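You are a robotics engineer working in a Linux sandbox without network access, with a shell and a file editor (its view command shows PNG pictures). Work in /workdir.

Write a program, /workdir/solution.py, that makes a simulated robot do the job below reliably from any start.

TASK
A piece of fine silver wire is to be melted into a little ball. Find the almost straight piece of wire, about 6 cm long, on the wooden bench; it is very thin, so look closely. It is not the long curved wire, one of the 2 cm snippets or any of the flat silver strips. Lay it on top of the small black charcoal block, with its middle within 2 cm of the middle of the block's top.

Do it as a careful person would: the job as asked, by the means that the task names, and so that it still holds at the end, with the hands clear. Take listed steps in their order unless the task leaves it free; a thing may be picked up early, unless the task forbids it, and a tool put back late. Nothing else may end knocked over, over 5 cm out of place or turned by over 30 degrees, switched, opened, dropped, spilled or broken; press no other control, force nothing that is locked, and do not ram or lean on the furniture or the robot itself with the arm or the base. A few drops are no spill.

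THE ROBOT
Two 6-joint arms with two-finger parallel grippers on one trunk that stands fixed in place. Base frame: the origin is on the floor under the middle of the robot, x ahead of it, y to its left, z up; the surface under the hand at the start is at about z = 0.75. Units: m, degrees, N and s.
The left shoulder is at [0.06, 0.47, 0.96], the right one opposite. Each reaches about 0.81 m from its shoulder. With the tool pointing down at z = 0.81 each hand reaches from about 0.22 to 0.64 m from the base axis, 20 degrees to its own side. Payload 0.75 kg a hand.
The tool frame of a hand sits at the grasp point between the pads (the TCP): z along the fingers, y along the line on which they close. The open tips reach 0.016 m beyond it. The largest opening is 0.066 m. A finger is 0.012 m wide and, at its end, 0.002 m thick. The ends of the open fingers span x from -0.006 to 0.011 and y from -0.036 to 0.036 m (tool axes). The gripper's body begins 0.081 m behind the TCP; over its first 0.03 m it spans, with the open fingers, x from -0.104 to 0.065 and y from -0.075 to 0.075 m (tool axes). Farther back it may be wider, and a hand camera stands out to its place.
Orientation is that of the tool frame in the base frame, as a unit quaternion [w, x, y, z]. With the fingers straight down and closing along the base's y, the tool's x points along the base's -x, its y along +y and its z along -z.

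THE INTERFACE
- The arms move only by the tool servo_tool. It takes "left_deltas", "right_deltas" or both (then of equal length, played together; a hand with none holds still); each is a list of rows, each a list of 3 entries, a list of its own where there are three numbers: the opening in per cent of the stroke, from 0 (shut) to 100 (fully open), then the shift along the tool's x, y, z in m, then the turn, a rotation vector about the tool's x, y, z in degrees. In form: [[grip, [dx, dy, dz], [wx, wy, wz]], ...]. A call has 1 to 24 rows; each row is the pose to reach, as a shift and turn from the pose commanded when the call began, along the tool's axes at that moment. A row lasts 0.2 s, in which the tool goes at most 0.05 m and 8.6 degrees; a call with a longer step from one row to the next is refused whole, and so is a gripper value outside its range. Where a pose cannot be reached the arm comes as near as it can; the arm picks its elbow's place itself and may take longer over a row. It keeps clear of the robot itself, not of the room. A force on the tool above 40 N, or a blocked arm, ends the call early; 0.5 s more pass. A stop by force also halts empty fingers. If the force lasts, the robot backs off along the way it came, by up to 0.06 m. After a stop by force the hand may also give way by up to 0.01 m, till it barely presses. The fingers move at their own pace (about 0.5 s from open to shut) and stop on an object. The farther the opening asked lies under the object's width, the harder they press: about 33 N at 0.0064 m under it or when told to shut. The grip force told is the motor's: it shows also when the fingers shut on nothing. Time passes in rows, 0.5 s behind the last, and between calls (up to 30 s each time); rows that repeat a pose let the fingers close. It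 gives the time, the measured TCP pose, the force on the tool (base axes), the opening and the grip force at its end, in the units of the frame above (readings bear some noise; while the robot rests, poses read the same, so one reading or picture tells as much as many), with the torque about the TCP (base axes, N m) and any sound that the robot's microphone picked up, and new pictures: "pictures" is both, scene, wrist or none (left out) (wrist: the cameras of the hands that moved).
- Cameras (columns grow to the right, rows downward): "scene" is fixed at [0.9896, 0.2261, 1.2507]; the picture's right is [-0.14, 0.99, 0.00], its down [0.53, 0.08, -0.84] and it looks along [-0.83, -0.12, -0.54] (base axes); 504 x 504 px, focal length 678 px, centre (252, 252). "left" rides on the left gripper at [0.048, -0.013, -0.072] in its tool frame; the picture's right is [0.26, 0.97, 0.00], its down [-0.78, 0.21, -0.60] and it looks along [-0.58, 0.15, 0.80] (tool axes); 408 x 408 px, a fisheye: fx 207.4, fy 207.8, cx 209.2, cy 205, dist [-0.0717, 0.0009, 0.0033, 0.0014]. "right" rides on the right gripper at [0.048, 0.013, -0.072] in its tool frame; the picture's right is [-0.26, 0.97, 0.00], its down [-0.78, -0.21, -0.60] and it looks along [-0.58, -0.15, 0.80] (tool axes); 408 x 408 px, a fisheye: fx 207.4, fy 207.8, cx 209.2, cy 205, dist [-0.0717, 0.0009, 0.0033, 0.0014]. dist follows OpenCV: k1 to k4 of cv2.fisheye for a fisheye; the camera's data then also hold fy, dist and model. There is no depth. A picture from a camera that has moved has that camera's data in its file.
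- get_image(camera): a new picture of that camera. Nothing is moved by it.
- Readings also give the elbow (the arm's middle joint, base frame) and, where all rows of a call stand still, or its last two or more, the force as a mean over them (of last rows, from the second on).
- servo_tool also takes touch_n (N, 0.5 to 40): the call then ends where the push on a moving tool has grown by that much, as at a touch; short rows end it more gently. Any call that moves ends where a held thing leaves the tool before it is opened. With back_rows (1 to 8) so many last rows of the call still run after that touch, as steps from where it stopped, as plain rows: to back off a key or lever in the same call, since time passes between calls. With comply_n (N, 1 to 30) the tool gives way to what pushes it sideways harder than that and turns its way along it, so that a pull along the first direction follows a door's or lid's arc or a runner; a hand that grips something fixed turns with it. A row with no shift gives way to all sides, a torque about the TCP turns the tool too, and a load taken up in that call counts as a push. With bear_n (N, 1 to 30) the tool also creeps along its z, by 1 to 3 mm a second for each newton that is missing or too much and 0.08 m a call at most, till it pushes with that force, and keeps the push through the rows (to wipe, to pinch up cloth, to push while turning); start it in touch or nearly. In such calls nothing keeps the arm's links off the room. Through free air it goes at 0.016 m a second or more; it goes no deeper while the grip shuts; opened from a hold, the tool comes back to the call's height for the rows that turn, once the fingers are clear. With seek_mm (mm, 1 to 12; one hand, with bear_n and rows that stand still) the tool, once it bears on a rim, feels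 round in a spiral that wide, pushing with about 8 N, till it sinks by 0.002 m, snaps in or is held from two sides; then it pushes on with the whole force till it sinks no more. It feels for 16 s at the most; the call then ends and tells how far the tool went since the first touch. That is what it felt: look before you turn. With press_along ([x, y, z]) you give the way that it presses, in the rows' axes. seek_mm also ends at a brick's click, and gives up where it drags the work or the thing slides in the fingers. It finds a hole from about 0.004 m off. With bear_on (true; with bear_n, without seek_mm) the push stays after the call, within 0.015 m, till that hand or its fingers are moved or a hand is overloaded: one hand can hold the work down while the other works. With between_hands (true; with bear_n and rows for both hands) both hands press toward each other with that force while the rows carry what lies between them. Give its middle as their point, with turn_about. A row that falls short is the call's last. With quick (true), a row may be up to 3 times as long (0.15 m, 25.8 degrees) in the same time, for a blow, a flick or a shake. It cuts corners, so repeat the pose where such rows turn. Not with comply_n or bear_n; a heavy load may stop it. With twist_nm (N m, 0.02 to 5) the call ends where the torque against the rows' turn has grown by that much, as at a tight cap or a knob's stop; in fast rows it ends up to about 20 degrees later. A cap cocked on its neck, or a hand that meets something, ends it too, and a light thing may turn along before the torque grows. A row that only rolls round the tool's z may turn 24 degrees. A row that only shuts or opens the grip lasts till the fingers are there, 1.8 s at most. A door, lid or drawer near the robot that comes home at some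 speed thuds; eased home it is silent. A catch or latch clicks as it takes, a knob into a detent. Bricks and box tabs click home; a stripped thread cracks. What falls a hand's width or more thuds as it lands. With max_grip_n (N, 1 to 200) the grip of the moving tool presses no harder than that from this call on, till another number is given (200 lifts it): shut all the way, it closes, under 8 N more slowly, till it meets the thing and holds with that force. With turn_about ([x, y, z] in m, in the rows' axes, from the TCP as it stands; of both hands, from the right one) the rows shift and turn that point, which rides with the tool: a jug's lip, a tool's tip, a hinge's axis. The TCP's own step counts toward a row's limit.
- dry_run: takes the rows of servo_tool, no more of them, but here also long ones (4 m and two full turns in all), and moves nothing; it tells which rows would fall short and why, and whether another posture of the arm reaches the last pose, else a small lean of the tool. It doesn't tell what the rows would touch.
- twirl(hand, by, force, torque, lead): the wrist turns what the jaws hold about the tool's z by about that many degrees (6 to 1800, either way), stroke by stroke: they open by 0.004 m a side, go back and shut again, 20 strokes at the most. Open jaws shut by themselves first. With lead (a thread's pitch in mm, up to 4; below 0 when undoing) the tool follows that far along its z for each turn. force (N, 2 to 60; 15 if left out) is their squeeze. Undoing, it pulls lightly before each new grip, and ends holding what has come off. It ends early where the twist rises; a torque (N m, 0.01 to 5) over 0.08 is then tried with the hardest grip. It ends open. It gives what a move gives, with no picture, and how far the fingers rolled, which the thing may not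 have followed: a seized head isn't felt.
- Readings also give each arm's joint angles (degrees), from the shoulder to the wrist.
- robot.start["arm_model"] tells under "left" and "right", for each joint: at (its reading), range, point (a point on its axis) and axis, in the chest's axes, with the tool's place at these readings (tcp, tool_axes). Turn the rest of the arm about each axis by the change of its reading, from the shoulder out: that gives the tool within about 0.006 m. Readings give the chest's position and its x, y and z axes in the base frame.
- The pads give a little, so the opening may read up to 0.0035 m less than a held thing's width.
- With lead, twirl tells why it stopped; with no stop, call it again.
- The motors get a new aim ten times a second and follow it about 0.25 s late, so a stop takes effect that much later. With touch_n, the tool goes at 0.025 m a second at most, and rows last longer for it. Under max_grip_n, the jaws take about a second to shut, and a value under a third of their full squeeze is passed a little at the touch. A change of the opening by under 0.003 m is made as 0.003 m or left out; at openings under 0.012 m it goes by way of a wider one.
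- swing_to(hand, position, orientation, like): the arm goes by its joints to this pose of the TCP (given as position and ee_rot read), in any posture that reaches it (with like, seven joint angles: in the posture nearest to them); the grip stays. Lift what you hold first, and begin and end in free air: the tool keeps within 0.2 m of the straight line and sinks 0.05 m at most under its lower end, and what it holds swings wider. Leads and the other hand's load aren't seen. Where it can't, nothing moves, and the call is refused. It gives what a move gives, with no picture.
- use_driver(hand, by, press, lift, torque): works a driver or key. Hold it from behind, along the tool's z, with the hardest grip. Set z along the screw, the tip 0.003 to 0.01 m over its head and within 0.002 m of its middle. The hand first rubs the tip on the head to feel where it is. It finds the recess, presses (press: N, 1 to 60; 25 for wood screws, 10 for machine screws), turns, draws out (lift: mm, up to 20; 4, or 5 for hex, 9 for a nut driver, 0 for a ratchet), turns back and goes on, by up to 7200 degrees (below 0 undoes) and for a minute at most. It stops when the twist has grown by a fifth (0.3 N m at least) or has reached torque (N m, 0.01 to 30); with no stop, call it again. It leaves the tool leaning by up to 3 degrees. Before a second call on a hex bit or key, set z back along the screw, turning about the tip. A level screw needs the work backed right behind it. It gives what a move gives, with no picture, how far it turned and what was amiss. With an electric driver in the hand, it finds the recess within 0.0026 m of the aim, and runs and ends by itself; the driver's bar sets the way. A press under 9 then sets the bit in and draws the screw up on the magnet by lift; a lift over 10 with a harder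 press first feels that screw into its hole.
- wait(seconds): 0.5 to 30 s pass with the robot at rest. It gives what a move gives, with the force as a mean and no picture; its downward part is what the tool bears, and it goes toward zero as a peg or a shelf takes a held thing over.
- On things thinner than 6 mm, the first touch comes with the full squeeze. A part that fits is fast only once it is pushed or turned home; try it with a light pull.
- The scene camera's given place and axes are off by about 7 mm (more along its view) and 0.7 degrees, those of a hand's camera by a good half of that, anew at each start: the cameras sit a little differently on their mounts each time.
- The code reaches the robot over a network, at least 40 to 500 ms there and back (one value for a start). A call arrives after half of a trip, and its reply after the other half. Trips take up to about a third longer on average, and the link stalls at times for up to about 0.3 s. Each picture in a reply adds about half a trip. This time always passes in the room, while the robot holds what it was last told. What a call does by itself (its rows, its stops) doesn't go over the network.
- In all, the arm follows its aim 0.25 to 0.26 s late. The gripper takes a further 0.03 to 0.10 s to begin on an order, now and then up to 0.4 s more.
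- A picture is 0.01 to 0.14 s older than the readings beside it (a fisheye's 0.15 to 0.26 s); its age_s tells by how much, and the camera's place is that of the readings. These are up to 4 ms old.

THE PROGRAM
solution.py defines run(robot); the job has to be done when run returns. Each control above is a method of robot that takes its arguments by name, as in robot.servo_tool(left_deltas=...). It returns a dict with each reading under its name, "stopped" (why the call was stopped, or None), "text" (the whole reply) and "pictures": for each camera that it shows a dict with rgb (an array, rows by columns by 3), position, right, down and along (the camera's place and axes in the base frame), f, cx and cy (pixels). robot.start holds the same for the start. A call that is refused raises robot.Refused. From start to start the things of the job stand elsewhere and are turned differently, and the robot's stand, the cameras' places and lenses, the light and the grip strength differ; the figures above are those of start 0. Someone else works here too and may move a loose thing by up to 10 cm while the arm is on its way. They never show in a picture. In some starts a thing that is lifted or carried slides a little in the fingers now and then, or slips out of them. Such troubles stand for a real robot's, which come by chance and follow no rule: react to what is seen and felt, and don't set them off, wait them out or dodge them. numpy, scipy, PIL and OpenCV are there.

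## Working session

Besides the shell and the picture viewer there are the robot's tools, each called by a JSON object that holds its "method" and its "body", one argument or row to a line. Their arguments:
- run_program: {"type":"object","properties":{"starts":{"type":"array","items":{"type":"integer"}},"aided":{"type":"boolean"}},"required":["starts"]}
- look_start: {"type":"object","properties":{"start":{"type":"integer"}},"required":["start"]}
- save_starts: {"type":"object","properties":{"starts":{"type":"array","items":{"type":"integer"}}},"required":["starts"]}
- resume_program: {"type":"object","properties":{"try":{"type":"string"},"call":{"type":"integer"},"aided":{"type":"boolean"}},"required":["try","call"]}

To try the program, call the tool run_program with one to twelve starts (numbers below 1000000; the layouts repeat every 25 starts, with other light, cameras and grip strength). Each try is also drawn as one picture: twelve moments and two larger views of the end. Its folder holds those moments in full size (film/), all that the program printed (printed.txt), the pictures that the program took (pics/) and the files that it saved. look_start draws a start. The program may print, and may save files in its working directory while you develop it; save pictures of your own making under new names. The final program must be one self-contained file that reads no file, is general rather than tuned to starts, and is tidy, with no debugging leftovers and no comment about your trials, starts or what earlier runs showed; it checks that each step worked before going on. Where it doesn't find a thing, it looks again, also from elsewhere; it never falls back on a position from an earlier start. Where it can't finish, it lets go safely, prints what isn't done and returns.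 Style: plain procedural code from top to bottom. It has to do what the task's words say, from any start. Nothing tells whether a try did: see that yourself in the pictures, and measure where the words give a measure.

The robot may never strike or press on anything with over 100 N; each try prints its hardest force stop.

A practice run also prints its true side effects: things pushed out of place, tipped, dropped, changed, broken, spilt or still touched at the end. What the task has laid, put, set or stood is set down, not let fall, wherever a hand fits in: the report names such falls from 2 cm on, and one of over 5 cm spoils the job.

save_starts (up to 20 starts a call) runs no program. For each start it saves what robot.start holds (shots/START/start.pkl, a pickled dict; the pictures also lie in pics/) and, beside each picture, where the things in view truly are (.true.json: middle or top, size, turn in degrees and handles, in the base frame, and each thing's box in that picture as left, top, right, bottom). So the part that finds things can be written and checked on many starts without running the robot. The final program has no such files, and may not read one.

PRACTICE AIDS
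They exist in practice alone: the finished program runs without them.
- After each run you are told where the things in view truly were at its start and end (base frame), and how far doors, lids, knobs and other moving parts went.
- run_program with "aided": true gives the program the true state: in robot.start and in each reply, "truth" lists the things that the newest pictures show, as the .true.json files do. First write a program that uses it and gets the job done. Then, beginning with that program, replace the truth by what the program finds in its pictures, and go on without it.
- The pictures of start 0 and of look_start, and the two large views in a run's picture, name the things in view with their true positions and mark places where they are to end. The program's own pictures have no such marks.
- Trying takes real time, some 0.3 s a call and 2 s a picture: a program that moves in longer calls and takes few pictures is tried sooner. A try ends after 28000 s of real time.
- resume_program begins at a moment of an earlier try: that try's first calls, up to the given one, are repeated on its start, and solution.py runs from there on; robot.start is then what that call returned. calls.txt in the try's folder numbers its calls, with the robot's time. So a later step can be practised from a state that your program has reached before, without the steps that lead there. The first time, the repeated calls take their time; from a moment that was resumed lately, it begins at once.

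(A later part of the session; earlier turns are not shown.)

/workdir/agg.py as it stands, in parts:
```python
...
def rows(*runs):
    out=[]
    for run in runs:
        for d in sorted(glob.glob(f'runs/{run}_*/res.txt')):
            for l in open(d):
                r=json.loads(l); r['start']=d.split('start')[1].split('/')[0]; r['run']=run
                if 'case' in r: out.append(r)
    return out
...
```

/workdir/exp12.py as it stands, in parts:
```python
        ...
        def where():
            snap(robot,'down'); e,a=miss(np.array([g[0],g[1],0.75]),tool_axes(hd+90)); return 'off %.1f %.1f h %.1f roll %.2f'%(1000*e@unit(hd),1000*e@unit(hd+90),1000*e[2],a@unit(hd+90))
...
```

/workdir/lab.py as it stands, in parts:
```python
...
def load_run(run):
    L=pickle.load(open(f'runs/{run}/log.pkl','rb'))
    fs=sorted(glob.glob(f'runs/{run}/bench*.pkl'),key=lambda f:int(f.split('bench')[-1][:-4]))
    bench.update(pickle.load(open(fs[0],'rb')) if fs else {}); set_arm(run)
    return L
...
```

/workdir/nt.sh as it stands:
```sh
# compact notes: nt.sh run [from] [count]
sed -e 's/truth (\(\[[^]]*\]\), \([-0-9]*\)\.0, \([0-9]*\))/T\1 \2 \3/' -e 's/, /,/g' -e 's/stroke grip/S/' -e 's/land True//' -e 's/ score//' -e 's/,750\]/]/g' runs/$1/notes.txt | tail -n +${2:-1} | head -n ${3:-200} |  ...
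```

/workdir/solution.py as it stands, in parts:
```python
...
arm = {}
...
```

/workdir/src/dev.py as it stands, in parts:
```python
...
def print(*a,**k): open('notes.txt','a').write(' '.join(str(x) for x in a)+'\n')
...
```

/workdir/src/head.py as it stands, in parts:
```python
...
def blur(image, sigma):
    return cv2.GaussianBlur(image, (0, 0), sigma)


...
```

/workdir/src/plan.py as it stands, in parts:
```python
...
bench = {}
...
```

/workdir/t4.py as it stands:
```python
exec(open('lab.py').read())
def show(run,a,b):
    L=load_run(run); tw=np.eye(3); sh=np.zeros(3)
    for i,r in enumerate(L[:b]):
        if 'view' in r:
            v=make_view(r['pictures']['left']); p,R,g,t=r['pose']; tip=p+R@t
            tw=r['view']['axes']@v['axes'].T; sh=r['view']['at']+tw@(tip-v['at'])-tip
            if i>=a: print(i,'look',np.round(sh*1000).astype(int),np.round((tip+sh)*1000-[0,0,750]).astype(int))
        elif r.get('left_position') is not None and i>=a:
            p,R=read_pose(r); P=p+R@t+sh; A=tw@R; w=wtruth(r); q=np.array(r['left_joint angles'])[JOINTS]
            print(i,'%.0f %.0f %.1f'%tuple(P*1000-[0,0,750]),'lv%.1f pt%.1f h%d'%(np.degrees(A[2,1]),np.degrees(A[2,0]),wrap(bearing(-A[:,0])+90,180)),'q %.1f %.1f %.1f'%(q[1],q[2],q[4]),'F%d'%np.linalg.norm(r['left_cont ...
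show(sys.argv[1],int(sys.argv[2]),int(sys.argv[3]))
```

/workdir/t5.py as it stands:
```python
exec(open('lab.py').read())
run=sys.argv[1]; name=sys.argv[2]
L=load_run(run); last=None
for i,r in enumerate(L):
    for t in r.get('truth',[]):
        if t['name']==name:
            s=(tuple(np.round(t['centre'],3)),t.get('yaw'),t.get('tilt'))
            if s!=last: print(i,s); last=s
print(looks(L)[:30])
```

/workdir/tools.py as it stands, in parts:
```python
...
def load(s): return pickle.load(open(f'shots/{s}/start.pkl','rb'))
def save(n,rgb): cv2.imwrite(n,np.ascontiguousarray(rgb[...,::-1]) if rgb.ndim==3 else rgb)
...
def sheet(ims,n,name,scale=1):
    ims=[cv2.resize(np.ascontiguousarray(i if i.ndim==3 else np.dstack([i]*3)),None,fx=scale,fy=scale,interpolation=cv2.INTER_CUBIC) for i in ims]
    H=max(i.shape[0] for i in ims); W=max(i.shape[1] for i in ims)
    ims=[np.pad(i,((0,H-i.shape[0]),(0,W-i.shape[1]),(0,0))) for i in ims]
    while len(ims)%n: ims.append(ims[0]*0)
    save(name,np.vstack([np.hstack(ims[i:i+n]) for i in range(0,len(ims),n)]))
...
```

```bash
cd /workdir; sh nt.sh 051_start9; echo; sh nt.sh 051_start34 | grep -v look; for r in 051_start8 051_start33; do python3 t5.py $r 'lilac case' | head -5 | cut -c1-150;  python3 t5.py $r 'charcoal block' | head -5| cut -c1-150; done;  python3 t5.py 051_start8 'long silver wire' | head -12 | cut -c1-150
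```

```text
tips [ 7.  -0.6  5. ] 1.4
survey 8 block [594,78] 0 0.54 torch [580,-27] edge 238
guesses 0.93[513,31] 0.53[583,213] 0.44[475,273] 0.40[368,132]
  look [514,30] -68 1 0.72 miss [2,0] 0 T[520,35] -90 0
  look2 [514,30] -68 1 0.72 miss [2,0] 0 T[520,35] -90 0
  look [513,31] -67 1 0.61 miss [-1,0] 1 T[520,35] -90 0
S 0 tool 23 lean 34 r 0.643 w 0.541 q 55  [1,0,3] to [525,3] -67 n 2
  look [523,7] -67 1 0.66 miss [-5,1] 0 T[531,13] -90 0
S 0 tool 23 lean 34 r 0.669 w 0.567 q 61  [2,0,4] to [527,0] -67 n 2
  look [527,0] -67 1 0.79 miss [0,0] 0 T[534,7] -90 0
S 0 tool 23 lean 28 r 0.655 w 0.569 q 61  [0,0,3] to [508,19] -67 n 3
  look [529,2] -67 1 0.58 miss [21,11] 0 T[536,8] -89 0
S 0 tool 23 lean 29 r 0.658 w 0.571 q 61  [2,1,4] to [508,25] -67 n 4
  look [521,22] -69 1 0.30 miss [6,11] -2 T[535,8] -89 0
  look2 [521,21] -69 1 0.34 miss [6,11] -2 T[535,8] -89 0
  look22 [521,21] -69 1 0.34 miss [6,11] -2 T[535,8] -89 0
S 0 tool 21 lean 34 r 0.659 w 0.561 q 60 land False [2,1,5] to [529,1] -69 n 2
  look [528,2] -65 1 0.75 miss [21,0] 4 T[535,8] -89 0
S 0 tool 25 lean 29 r 0.656 w 0.568 q 60  [2,2,2] to [508,25] -65 n 4
  look [521,24] -67 -1 0.26 miss [3,12] -2 T[536,9] -88 0
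  look2 [526,8] -69 1 0.41 miss [20,10] -4 T[536,9] -88 0
S 0 tool 21 lean 29 r 0.654 w 0.569 q 61  [2,2,5] to [505,30] -69 n 4
  look [521,24] -69 -1 0.26 miss [9,13] 0 T[536,8] -88 0
  look2 [521,24] -69 -1 0.34 miss [10,13] 0 T[536,8] -88 0
  look22 [521,24] -69 -1 0.34 miss [10,13] 0 T[536,8] -88 0
S 0 tool 21 lean 35 r 0.654 w 0.552 q 58  [1,2,4] to [530,1] -69 n 2
  look [533,-12] -66 1 0.69 miss [15,0] 3 T[541,-7] -88 0
S 0 tool 24 lean 36 r 0.676 w 0.565 q 58 land False [7,4,31] to [514,7] -66 n 3
Not done: row 1 steps farther than a row can; nothing moved

tips [ 6.7 -0.8 10.4] 0.7
survey 8 block [596,86] 0 0.47 torch [579,-14] edge 249
guesses 0.56[518,36] 0.51[533,-103] 0.42[484,334] 0.42[636,65]
survey 8 block [594,85] 0 0.47 torch [582,-12] edge 248
guesses 0.70[517,38] 0.42[379,296] 0.39[583,221] 0.37[370,-67]
survey 8 block [500,-135] -90 0.54 torch [578,-14] edge 249
guesses 0.63[516,40] 0.46[579,-81] 0.43[480,275] 0.41[583,221]
Not done: the short wire was not found on the bench
11 ((np.float64(0.728), np.float64(0.097), np.float64(0.784)), -90.0, 0)
353 ((np.float64(0.734), np.float64(0.095), np.float64(0.784)), -90.0, 0)
[8, 12, 16, 20, 24, 27, 30, 34, 39, 41, 54, 56, 70, 86, 103, 105, 107, 109, 111, 123, 125, 142, 154, 167, 181, 193, 212, 214, 221, 238]
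0 ((np.float64(0.606), np.float64(0.094), np.float64(0.76)), -169.0, 0)
350 ((np.float64(0.606), np.float64(0.094), np.float64(0.76)), -169.0, 1)
351 ((np.float64(0.606), np.float64(0.094), np.float64(0.76)), -169.0, 0)
352 ((np.float64(0.605), np.float64(0.095), np.float64(0.76)), -169.0, 0)
[8, 12, 16, 20, 24, 27, 30, 34, 39, 41, 54, 56, 70, 86, 103, 105, 107, 109, 111, 123, 125, 142, 154, 167, 181, 193, 212, 214, 221, 238]
11 ((np.float64(0.729), np.float64(0.096), np.float64(0.784)), -90.0, 0)
244 ((np.float64(0.734), np.float64(0.094), np.float64(0.784)), -89.0, 0)
[8, 12, 16, 20, 23, 27, 30, 34, 39, 45, 56, 75, 88, 100, 115, 128, 139, 151, 161, 173, 186, 201, 216, 224, 238, 246]
0 ((np.float64(0.606), np.float64(0.094), np.float64(0.76)), -169.0, 0)
242 ((np.float64(0.605), np.float64(0.095), np.float64(0.76)), -169.0, 0)
243 ((np.float64(0.602), np.float64(0.097), np.float64(0.76)), -169.0, 0)
[8, 12, 16, 20, 23, 27, 30, 34, 39, 45, 56, 75, 88, 100, 115, 128, 139, 151, 161, 173, 186, 201, 216, 224, 238, 246]
20 ((np.float64(0.403), np.float64(0.096), np.float64(0.75)), -90.0, 0)
265 ((np.float64(0.361), np.float64(0.108), np.float64(0.75)), -105.0, 0)
271 ((np.float64(0.36), np.float64(0.11), np.float64(0.75)), -111.0, 0)
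272 ((np.float64(0.358), np.float64(0.113), np.float64(0.75)), -116.0, 0)
273 ((np.float64(0.358), np.float64(0.115), np.float64(0.75)), -119.0, 0)
274 ((np.float64(0.359), np.float64(0.116), np.float64(0.75)), -123.0, 0)
276 ((np.float64(0.359), np.float64(0.116), np.float64(0.75)), -124.0, 0)
282 ((np.float64(0.359), np.float64(0.116), np.float64(0.752)), -124.0, 2)
283 ((np.float64(0.359), np.float64(0.116), np.float64(0.75)), -124.0, 0)
284 ((np.float64(0.359), np.float64(0.117), np.float64(0.75)), -126.0, 0)
285 ((np.float64(0.361), np.float64(0.117), np.float64(0.75)), -129.0, 0)
286 ((np.float64(0.359), np.float64(0.117), np.float64(0.751)), -129.0, 0)
```

```bash
cd /workdir; python3 t4.py 051_start9 46 106; sh nt.sh 051_start8 | grep -v "look" | cut -c1-90
```

```text
46 532 15 34.1 lv-32.1 pt-0.2 h-67 q 53.5 61.5 36.3 F6 ('520 35', -90, 0)
47 look [ -8 -13 -16] [534  14  34]
48 524 12 7.5 lv-32.5 pt-0.4 h-66 q 55.0 64.4 32.1 F6 ('520 35', -90, 0)
49 523 12 3.2 lv-32.5 pt-0.1 h-66 q 55.2 64.8 31.5 F19 ('520 35', -90, 1)
50 523 11 3.2 lv-32.4 pt-0.2 h-66 q 55.3 64.8 31.5 F17 ('520 35', -90, 0)
51 529 -1 3.5 lv-32.4 pt-0.1 h-66 q 57.9 59.2 33.6 F22 ('527 24', -90, 5)
52 534 -17 3.8 lv-32.1 pt0.1 h-66 q 61.6 51.4 37.3 F24 ('532 12', -90, 2)
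53 534 -17 3.9 lv-32.1 pt0.2 h-66 q 61.6 51.2 37.5 F16 ('532 12', -90, 5)
54 534 -18 11.1 lv-32.3 pt-0.2 h-67 q 60.6 51.9 37.4 F30 ('531 13', -90, 0)
55 533 -16 34.7 lv-32.0 pt-0.0 h-66 q 58.0 52.3 39.8 F21 ('531 13', -90, 0)
56 531 4 35.1 lv-27.0 pt0.1 h-67 q 57.4 51.0 46.4 F9 ('531 13', -90, 0)
57 look [ -6 -10 -16] [533   6  35]
58 535 -12 13.6 lv-32.6 pt-0.3 h-66 q 59.7 53.6 36.9 F4 ('531 13', -90, 0)
59 535 -13 11.1 lv-33.1 pt-0.6 h-66 q 60.1 53.4 36.5 F23 ('531 13', -90, 0)
60 535 -13 9.7 lv-32.7 pt-0.4 h-66 q 60.3 53.1 36.9 F13 ('531 13', -90, 0)
61 534 -12 4.2 lv-32.3 pt-0.2 h-66 q 61.0 52.7 37.2 F23 ('531 13', -90, 1)
62 534 -13 4.1 lv-32.3 pt-0.2 h-66 q 61.0 52.7 37.2 F16 ('532 12', -90, 1)
63 536 -16 4.0 lv-32.3 pt-0.0 h-66 q 62.1 50.5 38.0 F26 ('534 9', -90, 0)
64 537 -20 4.0 lv-32.2 pt-0.2 h-66 q 62.9 48.8 38.6 F25 ('535 7', -90, 5)
65 537 -20 4.1 lv-32.2 pt-0.2 h-66 q 62.9 48.7 38.6 F9 ('535 6', -90, 2)
66 538 -21 11.8 lv-32.6 pt-0.3 h-66 q 62.0 49.3 38.5 F31 ('534 7', -90, 0)
67 536 -18 33.8 lv-31.8 pt0.1 h-66 q 59.4 49.6 41.4 F8 ('534 7', -90, 0)
68 537 1 39.5 lv-27.3 pt-0.3 h-66 q 58.6 48.0 48.0 F8 ('534 7', -90, 0)
69 look [ -6 -11 -17] [536   0  39]
70 529 -2 13.4 lv-28.0 pt-0.3 h-66 q 59.5 51.7 43.2 F7 ('534 7', -90, 0)
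71 528 -1 8.6 lv-27.3 pt-0.5 h-68 q 60.3 50.8 44.1 F26 ('534 7', -90, 0)
72 529 -1 9.2 lv-27.4 pt-0.8 h-67 q 60.4 50.4 44.0 F21 ('534 7', -90, 0)
73 531 -3 10.3 lv-27.9 pt-0.4 h-66 q 60.4 50.4 43.4 F8 ('534 7', -90, 0)
74 530 -1 9.1 lv-27.5 pt-0.3 h-67 q 60.4 50.5 44.0 F26 ('534 7', -90, 0)
75 527 0 3.3 lv-27.2 pt0.0 h-67 q 60.6 51.2 43.7 F23 ('534 7', -89, 3)
76 527 0 3.3 lv-27.2 pt0.0 h-67 q 60.6 51.1 43.7 F19 ('535 7', -89, 2)
77 519 5 2.6 lv-27.2 pt-0.3 h-66 q 58.0 56.6 40.6 F29 ('536 8', -89, 0)
78 515 10 2.4 lv-27.5 pt-0.3 h-66 q 56.5 59.8 38.8 F12 ('536 8', -89, 0)
79 510 17 2.5 lv-27.2 pt-0.4 h-67 q 54.8 63.3 37.7 F28 ('536 8', -89, 0)
80 510 17 2.3 lv-27.3 pt-0.4 h-67 q 54.8 63.3 37.6 F28 ('536 8', -89, 0)
81 510 18 2.9 lv-27.7 pt-0.7 h-67 q 54.6 63.7 37.1 F16 ('536 8', -89, 0)
82 511 18 33.9 lv-27.6 pt-1.0 h-67 q 51.3 63.8 39.9 F9 ('536 8', -89, 0)
83 516 19 35.0 lv-21.7 pt0.4 h-67 q 55.9 52.1 52.4 F25 ('536 8', -89, 0)
84 look [ -5  -7 -16] [517  23  35]
85 530 1 9.8 lv-27.5 pt-0.4 h-66 q 60.3 50.6 43.7 F23 ('536 8', -89, 0)
86 530 1 3.8 lv-27.6 pt-0.5 h-66 q 61.0 50.6 42.9 F22 ('537 8', -89, 2)
87 530 1 3.8 lv-27.6 pt-0.5 h-66 q 61.0 50.5 42.9 F20 ('537 7', -89, 1)
88 522 6 3.0 lv-27.4 pt-0.1 h-66 q 58.8 55.1 41.0 F27 ('535 8', -89, 0)
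89 520 9 3.0 lv-27.4 pt-0.4 h-66 q 57.9 56.9 40.3 F30 ('535 8', -89, 0)
90 517 12 3.0 lv-27.4 pt-0.3 h-66 q 56.9 59.0 39.4 F28 ('535 8', -89, 0)
91 510 21 2.7 lv-27.1 pt-0.2 h-66 q 54.6 63.5 37.6 F26 ('535 8', -89, 0)
92 511 21 2.7 lv-27.5 pt-0.1 h-66 q 54.8 63.4 37.5 F34 ('535 8', -89, 0)
93 511 20 3.4 lv-27.8 pt-0.4 h-66 q 54.5 63.8 36.9 F24 ('535 8', -89, 0)
94 510 21 33.3 lv-27.4 pt-0.2 h-66 q 51.3 63.9 40.1 F8 ('535 8', -89, 0)
95 516 24 35.3 lv-16.1 pt0.2 h-67 q 59.8 42.8 62.0 F29 ('535 8', -89, 0)
96 look [ -3  -5 -15] [517  26  36]
97 508 44 32.6 lv-16.0 pt0.2 h-66 q 54.8 53.4 57.2 F30 ('535 8', -89, 0)
98 look [ -4  -5 -16] [507  45  32]
99 515 26 40.2 lv-15.5 pt-0.1 h-66 q 59.9 41.6 63.7 F30 ('535 8', -89, 0)
100 look [ -3  -5 -15] [517  26  41]
101 532 7 6.5 lv-32.0 pt-0.7 h-68 q 58.5 57.4 37.1 F28 ('535 8', -89, 0)
102 529 4 8.0 lv-32.4 pt-0.3 h-68 q 58.4 57.6 37.3 F19 ('535 8', -89, 0)
103 531 1 11.9 lv-32.5 pt-0.9 h-69 q 58.8 56.1 38.1 F23 ('535 8', -89, 0)
104 531 0 10.6 lv-32.5 pt-0.5 h-69 q 59.0 56.0 38.1 F16 ('535 8', -89, 0)
105 530 1 5.4 lv-32.4 pt0.1 h-69 q 59.6 55.8 38.1 F27 ('535 8', -89, 0)
tips [ 2.1  0.7 22.6] 1.3
survey 8 block [613,88] 10 0.48 torch [587,-76] edge 251
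guesses 0.62[521,151] 0.46[287,109] 0.44[379,79] 0.44[302,-66]
S 52 tool 23 lean 0 r 0.557 w 0.559 q 56  [-1,1,2] to [523,147] -98 n 3
S 52 tool 16 lean 1 r 0.569 w 0.568 q 58  [3,2,2] to [523,147] -105 n 4
S 52 tool 11 lean 1 r 0.567 w 0.566 q 58  [2,1,2] to [519,142] -118 n 4
S 52 tool 7 lean 0 r 0.566 w 0.567 q 58  [0,1,2] to [519,142] -118 n 4
S 52 tool 15 lean 0 r 0.557 w 0.558 q 56  [1,0,2] to [519,146] -111 n 4
S 52 tool -1 lean 0 r 0.569 w 0.570 q 59  [0,2,2] to [514,133] -120 n 4
S 52 tool -13 lean 2 r 0.565 w 0.561 q 56  [0,0,2] to [502,111] -120 n 4
S 52 tool -20 lean 2 r 0.574 w 0.569 q 58  [-1,2,2] to [484,87] -143 n 4
S 52 tool -43 lean 4 r 0.573 w 0.561 q 56  [0,3,2] to [463,66] -157 n 4
S 52 tool -49 lean 4 r 0.580 w 0.567 q 58  [-1,2,2] to [462,62] -171 n 4
S 52 tool -64 lean 3 r 0.581 w 0.572 q 59  [-2,-1,2] to [445,45] -180 n 4
S 52 tool -57 lean 3 r 0.580 w 0.570 q 59  [0,2,2] to [453,49] -180 n 4
S 52 tool 109 lean 1 r 0.578 w 0.574 q 60  [-1,3,2] to [427,45] -180 n 4
S 52 tool 92 lean 0 r 0.558 w 0.556 q 55  [-3,1,2] to [388,45] -180 n 4
S 52 tool -90 lean 1 r 0.544 w 0.543 q 52  [-1,1,2] to [346,42] -180 n 4
S 52 tool -90 lean 0 r 0.514 w 0.515 q 47  [0,-1,2] to [301,42] -180 n 4
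S 52 tool -90 lean 1 r 0.496 w 0.496 q 44  [0,0,2] to [283,42] -180 n 2
S 0 tool -89 lean 0 r 0.490 w 0.492 q 43  [1,0,2] to [262,44] -179 n 2
pinch 0.0003 5.0 ([264,35,751],152.0,18)
gripped [2,-2,-7] overhang 16
  in hand 0.74 change [3,9,0] -8 at [326,39,788] ([322,41,788],152.0,18)
lay strain 1.4
  in hand 0.55 change [3,-1,0] 2 at [612,84,789] ([606,91,788],43.0,48)
  block seen 0.74 [1,0,0]
tool 71 31 block [613,88] [606,94,760]
down [0,0,0] ([609,95,778],44.0,48)
loose 0.0042 ([611,94,770],31.0,0)
laid 0.48 [2,0,0] ([611,96,770],29.0,0) [605,95,760]
  block seen 0.79 [-2,1,0]
```

```bash
cd /workdir; cat > t12.py <<'E'
exec(open('lab.py').read())
ims=[]; box=np.s_[130:370,190:480]
for run in sys.argv[1:]:
    L=load_run(run)
    a=np.clip(bench['shiny'][box]/6,0,1)[::-1,::-1]; b=bench['things'][box][::-1,::-1]
    ims.append(np.vstack([a,b])*255)
save('o.png',cv2.resize(np.hstack(ims).astype('u1'),None,fx=1.4,fy=1.4,interpolation=cv2.INTER_CUBIC))
E
python3 t12.py 051_start8 051_start9 051_start33 051_start31
```

```text
(no output)
```

View /workdir/o.png

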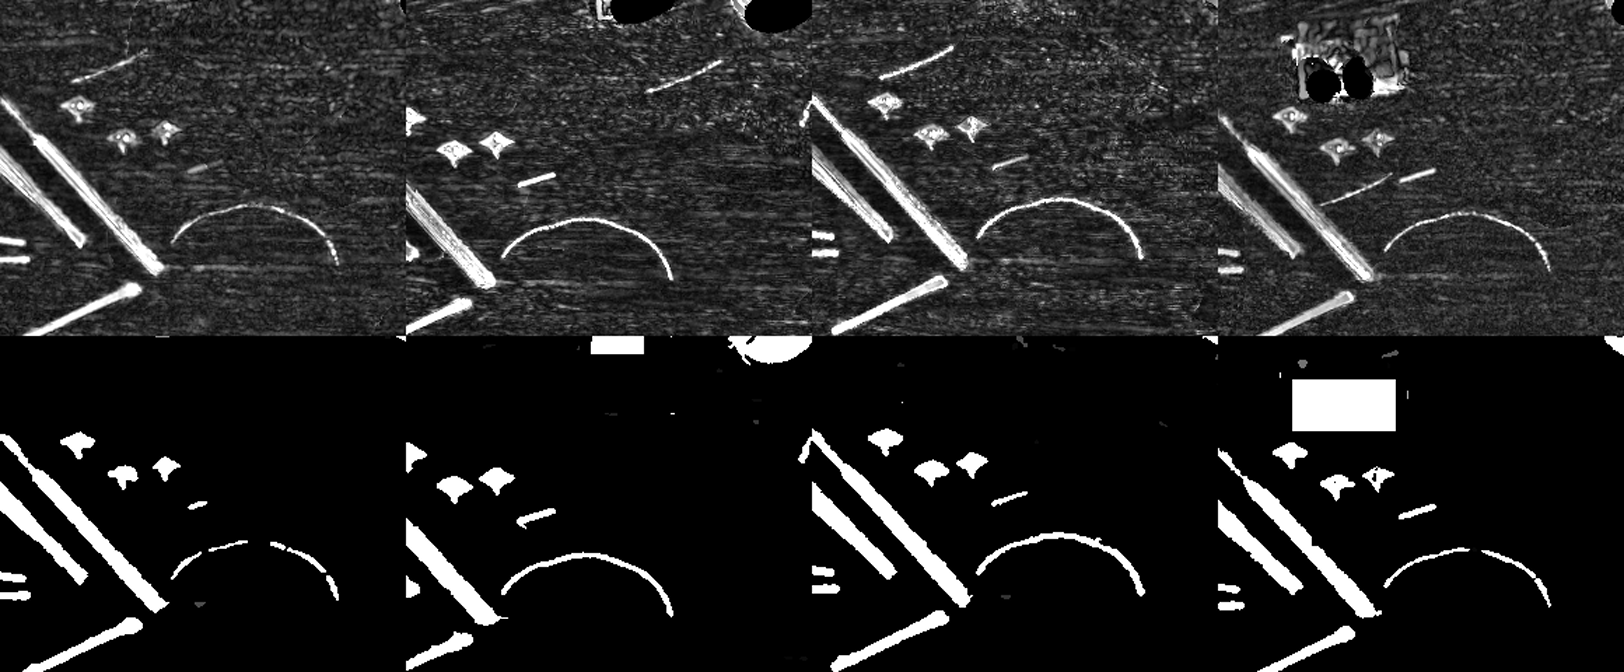

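```bash
cd /workdir; cat > t13.py <<'E'
exec(open('lab.py').read())
def find_small(shiny):
    smooth=blur(np.minimum(shiny, 6), 0.8)
    groups, count = ndimage.label(smooth > 2.5, np.ones((3, 3)))
    mass = ndimage.sum_labels(np.clip(shiny - 2.5, 0, 3), groups, np.arange(count + 1))
    things=np.where(groups > 0, np.interp(mass[groups], [10, 45], [0, 1]), 0)
    sure=(things>0.7)
    gaps=cv2.morphologyEx(sure.astype(np.uint8),cv2.MORPH_CLOSE,np.ones((1,1),np.uint8))
    grown=ndimage.binary_dilation(sure,np.ones((3,3)),iterations=12,mask=smooth>TH)
    return things,grown
TH=float(sys.argv[1])
ims=[]; box=np.s_[90:370,190:520]
fs=sorted(glob.glob('runs/04[3-6]*/bench*.pkl')+glob.glob('runs/05*/bench*.pkl'))
fs=[f for f in fs if int(f.split('bench')[-1][:-4])<70]
sc=[]
for f in fs:
    b=pickle.load(open(f,'rb')); t,g=find_small(b['shiny'])
    sc.append((np.percentile(b['shiny'][box],97),f,t,g))
sc.sort(key=lambda s:s[0]); print(len(sc))
for _,f,t,g in sc[:9]+sc[-3:]:
    ims.append((np.dstack([np.maximum(t,g),t,t])[box][::-1,::-1]*255).astype('u1')); print(f[5:-4],end=' ')
sheet(ims,4,'o.png',1.1)
E
python3 t13.py 1.7
```

```text
25
045_start13/bench39 043_start32/bench38 051_start31/bench40 045_start2/bench39 046_start10/bench39 050_start10/bench41 051_start37/bench42 045_start14/bench41 051_start8/bench40 046_start6/bench38 051_start0/bench41 050_start0/bench41 
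```

View /workdir/o.png

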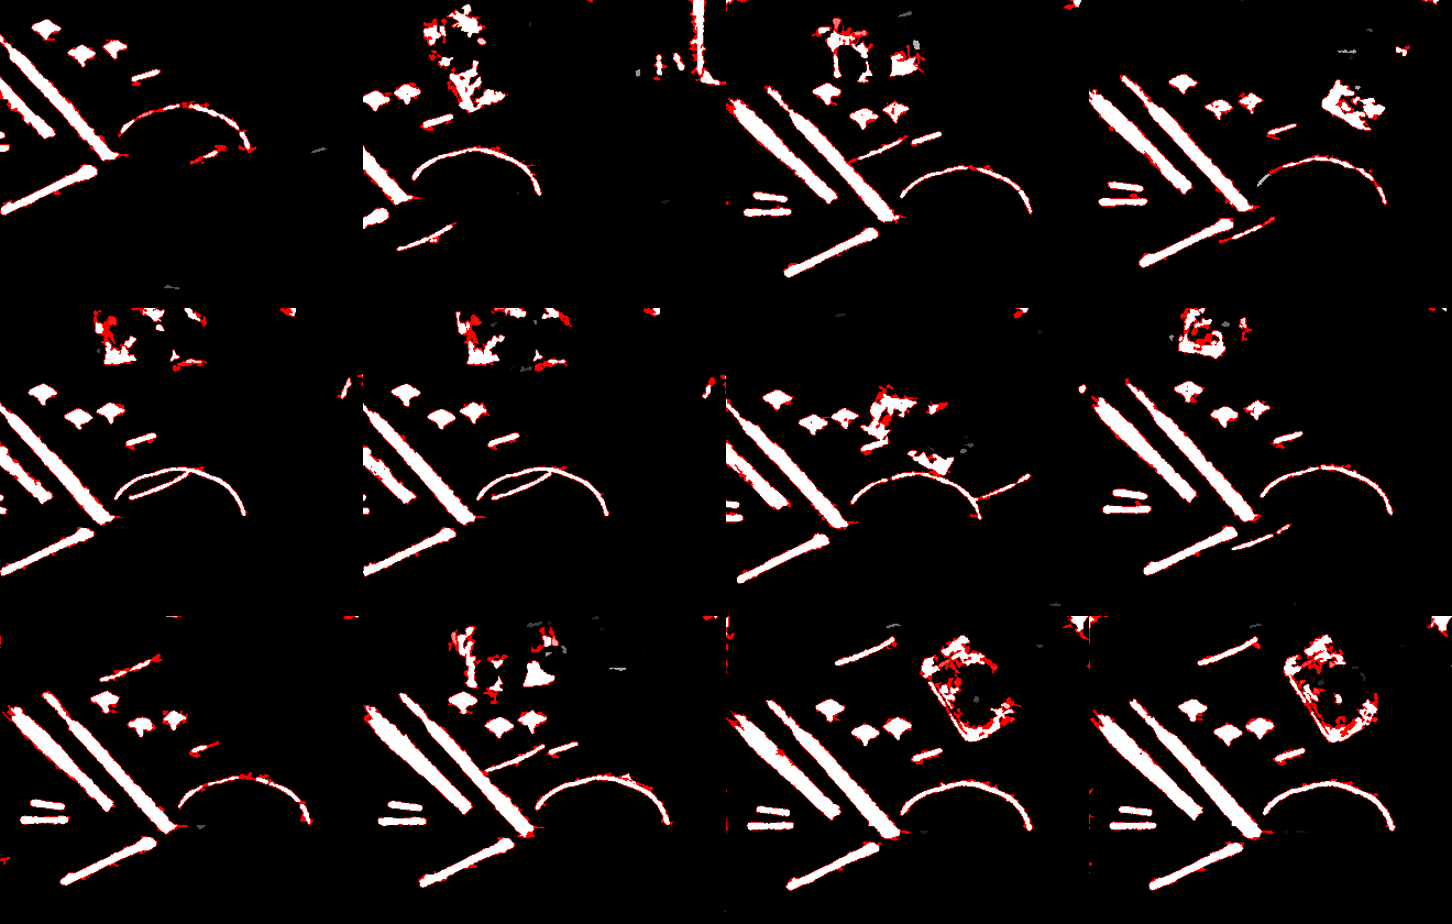

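```bash
cd /workdir; python3 t4.py 051_start33 222 250; ls runs/051_start33/film; python3 - <<'E'
import pickle
L=pickle.load(open('/workdir/runs/051_start33/log.pkl','rb'))
for i,r in enumerate(L):
    for t in r.get('truth',[]):
        if t['name'] in('lilac case','steel heat shield','third hand stand') and (i>215 or i<12): print(i,t['name'],t['centre'],t['size'],t.get('foot_top_z'))
print([(i,r['clock']) for i,r in enumerate(L) if i>230 and 'clock' in r])
E
```

```text
222 245 35 11.6 lv0.9 pt-7.7 h85 q 40.8 84.8 58.7 F15 ('261 33', -152, 167)
223 303 36 30.0 lv-0.3 pt-8.1 h85 q 44.0 74.5 67.5 F20 ('319 34', -153, 166)
224 look [10  0  3] [303  36  30]
225 307 35 36.3 lv-2.7 pt0.3 h-58 q 42.3 76.1 65.5 F23 ('315 49', -117, 170)
226 309 35 35.7 lv3.7 pt5.4 h-23 q 41.1 79.1 62.2 F20 ('302 60', -82, 178)
227 313 35 34.7 lv12.1 pt0.8 h11 q 40.1 82.2 58.5 F17 ('288 60', -48, 168)
228 316 36 34.2 lv14.1 pt-10.9 h43 q 38.9 86.1 54.5 F21 ('277 52', -15, 158)
229 320 34 36.6 lv4.3 pt-22.0 h77 q 37.7 89.5 50.3 F20 ('276 35', 23, 151)
230 322 33 35.9 lv-12.3 pt-23.4 h-66 q 36.4 94.0 45.0 F11 ('282 20', 58, 148)
231 327 33 34.9 lv-27.4 pt-12.1 h-34 q 35.5 97.9 40.0 F17 ('297 10', 89, 154)
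232 377 47 32.2 lv-26.1 pt-12.0 h-34 q 36.9 95.0 37.9 F15 ('348 23', 92, 160)
233 429 59 35.2 lv-25.5 pt-11.7 h-33 q 38.9 90.0 37.2 F16 ('401 35', 93, 159)
234 480 70 34.9 lv-25.4 pt-11.6 h-33 q 41.9 83.9 36.8 F17 ('452 47', 94, 157)
235 532 85 37.1 lv-25.7 pt-11.1 h-34 q 45.2 76.7 36.7 F18 ('505 62', 94, 157)
236 582 100 33.6 lv-25.7 pt-11.1 h-34 q 50.4 67.1 38.6 F19 ('555 77', 95, 156)
237 634 112 35.4 lv-27.0 pt-11.5 h-35 q 56.7 54.7 41.2 F26 ('607 90', 95, 155)
238 look [ 4 -2  1] [628 110  33]
239 636 112 35.0 lv-27.2 pt-11.8 h-34 q 58.2 51.1 43.4 F29 ('615 91', 96, 155)
240 637 109 24.5 lv-27.5 pt-11.7 h-34 q 59.6 50.5 42.0 F18 ('617 88', 95, 152)
241 636 112 22.0 lv-26.9 pt-11.7 h-34 q 59.7 50.6 42.7 F11 ('614 90', 84, 120)
242 636 111 23.0 lv-27.1 pt-11.6 h-34 q 59.6 50.5 42.6 F2 ('618 89', 83, 180)
243 635 112 32.3 lv-26.7 pt-11.3 h-34 q 58.6 50.4 44.0 F31 ('616 91', 84, 180)
244 634 114 50.5 lv-26.7 pt-12.2 h-34 q 56.3 51.5 45.1 F32 ('616 91', 84, 180)
245 634 115 53.2 lv-26.7 pt-11.8 h-34 q 56.0 51.5 45.6 F17 ('616 91', 84, 180)
246 look [ 4 -2  0] [634 115  53]
247 631 121 198.0 lv-26.5 pt-11.6 h-34 q 48.3 38.1 65.9 F7 ('616 91', 84, 180)
00_0s.png
01_23s.png
02_43s.png
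03_81s.png
04_99s.png
05_126s.png
06_151s.png
07_188s.png
08_222s.png
09_277s.png
10_327s.png
11_402s.png
11 third hand stand [0.611, 0.272, 0.781] [0.062, 0.062, 0.062] [0.75, 0.812]
11 lilac case [0.729, 0.096, 0.784] [0.249, 0.136, 0.068] [0.75, 0.818]
11 steel heat shield [0.712, 0.245, 0.785] [0.046, 0.135, 0.07] [0.75, 0.82]
236 lilac case [0.729, 0.096, 0.784] [0.249, 0.136, 0.068] [0.75, 0.818]
236 third hand stand [0.611, 0.272, 0.781] [0.062, 0.062, 0.062] [0.75, 0.812]
237 lilac case [0.729, 0.096, 0.784] [0.249, 0.136, 0.068] [0.75, 0.818]
237 third hand stand [0.611, 0.272, 0.781] [0.062, 0.062, 0.062] [0.75, 0.812]
237 steel heat shield [0.712, 0.245, 0.785] [0.046, 0.135, 0.07] [0.75, 0.82]
238 lilac case [0.729, 0.096, 0.784] [0.249, 0.136, 0.068] [0.75, 0.818]
238 third hand stand [0.611, 0.272, 0.781] [0.062, 0.062, 0.062] [0.75, 0.812]
238 steel heat shield [0.712, 0.245, 0.785] [0.046, 0.135, 0.07] [0.75, 0.82]
239 lilac case [0.729, 0.096, 0.784] [0.249, 0.136, 0.068] [0.75, 0.818]
239 steel heat shield [0.712, 0.245, 0.785] [0.046, 0.135, 0.07] [0.75, 0.82]
239 third hand stand [0.611, 0.272, 0.781] [0.062, 0.062, 0.062] [0.75, 0.812]
240 lilac case [0.729, 0.096, 0.784] [0.249, 0.136, 0.068] [0.75, 0.818]
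240 steel heat shield [0.712, 0.245, 0.785] [0.046, 0.135, 0.07] [0.75, 0.82]
240 third hand stand [0.611, 0.272, 0.781] [0.062, 0.062, 0.062] [0.75, 0.812]
241 lilac case [0.729, 0.096, 0.784] [0.249, 0.136, 0.068] [0.75, 0.818]
241 steel heat shield [0.712, 0.245, 0.785] [0.046, 0.135, 0.07] [0.75, 0.82]
241 third hand stand [0.611, 0.272, 0.781] [0.062, 0.062, 0.062] [0.75, 0.812]
242 lilac case [0.729, 0.096, 0.784] [0.249, 0.136, 0.068] [0.75, 0.818]
242 steel heat shield [0.712, 0.245, 0.785] [0.046, 0.135, 0.07] [0.75, 0.82]
242 third hand stand [0.611, 0.272, 0.781] [0.062, 0.062, 0.062] [0.75, 0.812]
243 lilac case [0.729, 0.096, 0.784] [0.249, 0.136, 0.068] [0.75, 0.818]
243 steel heat shield [0.712, 0.245, 0.785] [0.046, 0.135, 0.07] [0.75, 0.82]
243 third hand stand [0.611, 0.272, 0.781] [0.062, 0.062, 0.062] [0.75, 0.812]
244 lilac case [0.734, 0.094, 0.784] [0.249, 0.136, 0.068] [0.75, 0.818]
244 steel heat shield [0.712, 0.245, 0.785] [0.046, 0.135, 0.07] [0.75, 0.82]
244 third hand stand [0.611, 0.272, 0.781] [0.062, 0.062, 0.062] [0.75, 0.812]
245 lilac case [0.734, 0.094, 0.784] [0.249, 0.136, 0.068] [0.75, 0.818]
245 steel heat shield [0.712, 0.245, 0.785] [0.046, 0.135, 0.07] [0.75, 0.82]
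245 third hand stand [0.611, 0.272, 0.781] [0.062, 0.062, 0.062] [0.75, 0.812]
246 lilac case [0.734, 0.094, 0.784] [0.249, 0.136, 0.068] [0.75, 0.818]
246 steel heat shield [0.712, 0.245, 0.785] [0.046, 0.135, 0.07] [0.75, 0.82]
246 third hand stand [0.611, 0.272, 0.781] [0.062, 0.062, 0.062] [0.75, 0.812]
247 lilac case [0.734, 0.094, 0.784] [0.249, 0.136, 0.068] [0.75, 0.818]
247 steel heat shield [0.712, 0.245, 0.785] [0.046, 0.135, 0.07] [0.75, 0.82]
247 third hand stand [0.611, 0.272, 0.781] [0.062, 0.062, 0.062] [0.75, 0.812]
[(231, 380.1), (232, 381.6), (233, 382.8), (234, 384.0), (235, 385.1), (236, 386.7), (237, 388.3), (239, 390.1), (240, 391.7), (241, 392.9), (242, 394.9), (243, 396.6), (244, 397.8), (245, 399.0), (247, 402.0)]
```

```bash
cd /workdir; python3 t4.py 051_start9 156 180; tail -4 runs/051_start9/calls.txt | cut -c1-420; python3 - <<'E'
import pickle
L=pickle.load(open('/workdir/runs/051_start9/log.pkl','rb'))
for i,r in enumerate(L):
    if 'out of reach' in r.get('text','') : print(i,r['left_joint angles'],[l for l in r['text'].split('\n') if 'out of' in l])
print(L[-1]['left_joint angles'])
E
```

```text
156 529 5 3.6 lv-33.0 pt-0.3 h-68 q 57.7 59.9 33.8 F12 ('536 8', -88, 5)
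157 532 -4 3.8 lv-31.7 pt0.2 h-68 q 60.0 54.3 37.5 F25 ('539 3', -88, 5)
158 536 -17 4.6 lv-31.5 pt0.2 h-69 q 63.1 47.9 40.5 F21 ('542 -8', -87, 4)
159 535 -17 4.3 lv-31.3 pt0.1 h-68 q 63.1 47.8 40.5 F24 ('542 -8', -87, 5)
160 532 -15 11.8 lv-31.0 pt0.2 h-69 q 61.5 49.2 41.1 F31 ('541 -7', -88, 0)
161 539 -25 72.5 lv-32.3 pt0.3 h-69 q 58.9 43.2 48.0 F8 ('541 -7', -88, 0)
162 531 1 43.9 lv-27.2 pt1.6 h-70 q 59.0 46.2 51.2 F22 ('541 -7', -88, 0)
163 look [ -6 -10 -17] [534   3  43]
164 530 -3 3.1 lv-31.0 pt-0.9 h-65 q 58.8 56.6 35.8 F29 ('541 -7', -88, 0)
165 535 -13 23.1 lv-32.8 pt-0.8 h-65 q 58.3 54.3 36.8 F7 ('541 -7', -88, 0)
166 540 -16 28.6 lv-33.8 pt-1.2 h-65 q 58.3 53.8 36.0 F7 ('541 -7', -88, 0)
167 538 -18 32.0 lv-34.0 pt-0.9 h-66 q 58.3 53.3 36.9 F6 ('541 -7', -88, 0)
168 540 -18 33.6 lv-34.1 pt-1.6 h-66 q 58.2 53.1 36.6 F1 ('541 -7', -88, 0)
169 539 -17 30.6 lv-34.0 pt-1.4 h-66 q 58.2 53.6 36.2 F9 ('541 -7', -88, 0)
170 539 -17 31.0 lv-34.2 pt-1.4 h-66 q 58.2 53.6 36.1 F8 ('541 -7', -88, 0)
171 544 -21 54.2 lv-35.7 pt-2.4 h-66 q 56.3 53.6 35.9 F11 ('541 -7', -88, 0)
168 318.4 s servo_tool
169 319.9 s servo_tool
170 321.4 s servo_tool
171 323.9 s servo_tool
[38.8, 56.3, 0.0, 53.6, 30.9, 35.9, 44.4]
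```

```bash
cd /workdir; cat > replay.py <<'E'
# replay.py run from to : runs the try's own solution.py on its logged replies and prints the tracked command
import sys,pickle,os,numpy as np
run,a,b=sys.argv[1],int(sys.argv[2]),int(sys.argv[3])
L=pickle.load(open(f'runs/{run}/log.pkl','rb')); src=open(f'runs/{run}/solution.py').read()
os.makedirs('/tmp/rp',exist_ok=True); os.chdir('/tmp/rp'); G={}; exec(src,G); G['note']=lambda *a:None
class R:
    start=L[0]; i=0
    class Refused(Exception): pass
    def __getattr__(s,n):
        def f(**k):
            R.i+=1; arm=G['arm']
            if R.i>=a and 'left_deltas' in k:
                c=G['command_joints'](); rows=k['left_deltas']
                print(R.i,'cmd-meas',np.round(c-G['joints'](),1),'sag',np.round(arm['sag'],1),'rows',len(rows),np.round(arm['command'][1]@rows[0][1]*1000),np.round(arm['command'][1]@rows[-1][1]*1000),'B' if 'bear_n' in k else '')
            if R.i>=min(b,len(L)): os._exit(0)
            G['LOG'].append(L[R.i]); return L[R.i]
        return f
np.set_printoptions(suppress=True,linewidth=200); sys.stdout.reconfigure(line_buffering=True)
G['LOG'].append(L[0]); G['real_run'](R())
E
time python3 replay.py 051_start9 153 180
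```

```text
153 cmd-meas [ 0.2  8.7 -2.6  4.7 -4.9 -5.2] sag [ 0.1  7.9 -3.1  4.9 -4.4 -5.4] rows 3 [ 7. -6. 25.] [ 6. -5. 26.] 
154 cmd-meas [ 0.2  6.3 -1.6  5.3 -5.  -6.1] sag [ 0.1  7.6 -2.3  5.  -4.6 -5.4] rows 2 [-2.  2. -2.] [-2.  2. -2.] 
155 cmd-meas [ 0.3  6.1 -2.2  4.7 -4.5 -5.4] sag [ 0.1  7.4 -2.5  5.  -4.2 -5.2] rows 11 [-1.  1. -4.] [-13.  10. -42.] 
156 cmd-meas [ 0.4  9.9 -2.9  3.9 -3.6 -4.5] sag [ 0.1  7.4 -2.5  5.  -4.2 -5.2] rows 4 [0. 0. 0.] [0. 0. 0.] B
157 cmd-meas [ 0.4  9.9 -3.   3.6 -3.5 -4.2] sag [ 0.1  7.4 -2.5  5.  -4.2 -5.2] rows 6 [ 0. -3.  0.] [  2. -14.   0.] B
158 cmd-meas [ 0.7 10.5 -4.2  3.1 -3.3 -3.8] sag [ 0.1  7.4 -2.5  5.  -4.2 -5.2] rows 6 [ 1. -2.  0.] [  6. -12.   0.] B
159 cmd-meas [ 0.6 10.8 -4.8  2.7 -3.5 -3.2] sag [ 0.1  7.4 -2.5  5.  -4.2 -5.2] rows 3 [-0.  2.  0.] [-1.  5.  0.] B
160 cmd-meas [ 0.2 -1.6  2.3 -0.7  1.8  0.9] sag [ 0.1  7.4 -2.5  5.  -4.2 -5.2] rows 8 [ 1. -1.  7.] [ 9. -7. 47.] 
161 cmd-meas [ 0.2 10.4 -4.3  5.3 -6.9 -6.2] sag [ 0.1  7.4 -2.5  5.  -4.2 -5.2] rows 3 [ 7. -6. 30.] [  6. -10.  68.] 
162 cmd-meas [ 0.1  6.6  2.   5.7 -9.1 -7.3] sag [ 0.1  7.7 -2.5  5.8 -5.7 -6.7] rows 5 [ -4.   6. -24.] [ -8.  30. -43.] 
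164 cmd-meas [ 0.   9.2 -0.8  3.6 -7.9 -5.2] sag [ 0.1  7.9 -1.5  4.3 -7.2 -5.8] rows 7 [-2. -4.  3.] [ -3. -10. -31.] 
165 cmd-meas [ 0.3 10.5 -4.3  6.7 -6.7 -7.5] sag [ 0.2  8.9 -3.   5.8 -6.6 -6.9] rows 5 [-3.  2. -1.] [ 4. -9. 13.] 
166 cmd-meas [ 0.3 10.9 -4.1  6.8 -6.6 -7.6] sag [ 0.2 10.2 -3.5  6.4 -6.9 -7.3] rows 4 [ 1.  1. -1.] [ 5. -3.  5.] 
167 cmd-meas [ 0.3 10.9 -4.1  7.1 -6.7 -8.2] sag [ 0.2 11.6 -3.7  6.7 -6.5 -7.8] rows 3 [-2.  1. -1.] [-3. -1.  0.] 
168 cmd-meas [ 0.2 11.  -4.   6.7 -6.4 -7.7] sag [ 0.2 13.  -3.6  6.5 -6.7 -7.6] rows 3 [2. 0. 0.] [3. 1. 0.] 
169 cmd-meas [ 0.2 11.  -3.6  6.6 -7.1 -7.9] sag [ 0.2 14.3 -3.6  6.8 -6.8 -7.6] rows 3 [-1.  0. -2.] [-4.  2. -4.] 
170 cmd-meas [ 0.2 10.9 -3.3  7.1 -6.9 -7.8] sag [ 0.2 15.7 -3.6  6.8 -6.8 -7.6] rows 3 [0. 0. 0.] [0. 0. 0.] B
171 cmd-meas [ 0.2 -0.4  1.   0.5 -0.8 -0. ] sag [ 0.2 15.7 -3.6  6.8 -6.8 -7.6] rows 8 [ 1. -1.  7.] [ 7. -6. 48.] 
172 cmd-meas [  0.3  25.1 -13.7  14.  -10.8 -15.6] sag [ 0.2 15.7 -3.6  6.8 -6.8 -7.6] rows 5 [ 38. -28. 145.] [-8. 14. 70.] 
real	0m43.260s
user	0m42.597s
sys	0m1.645s
```

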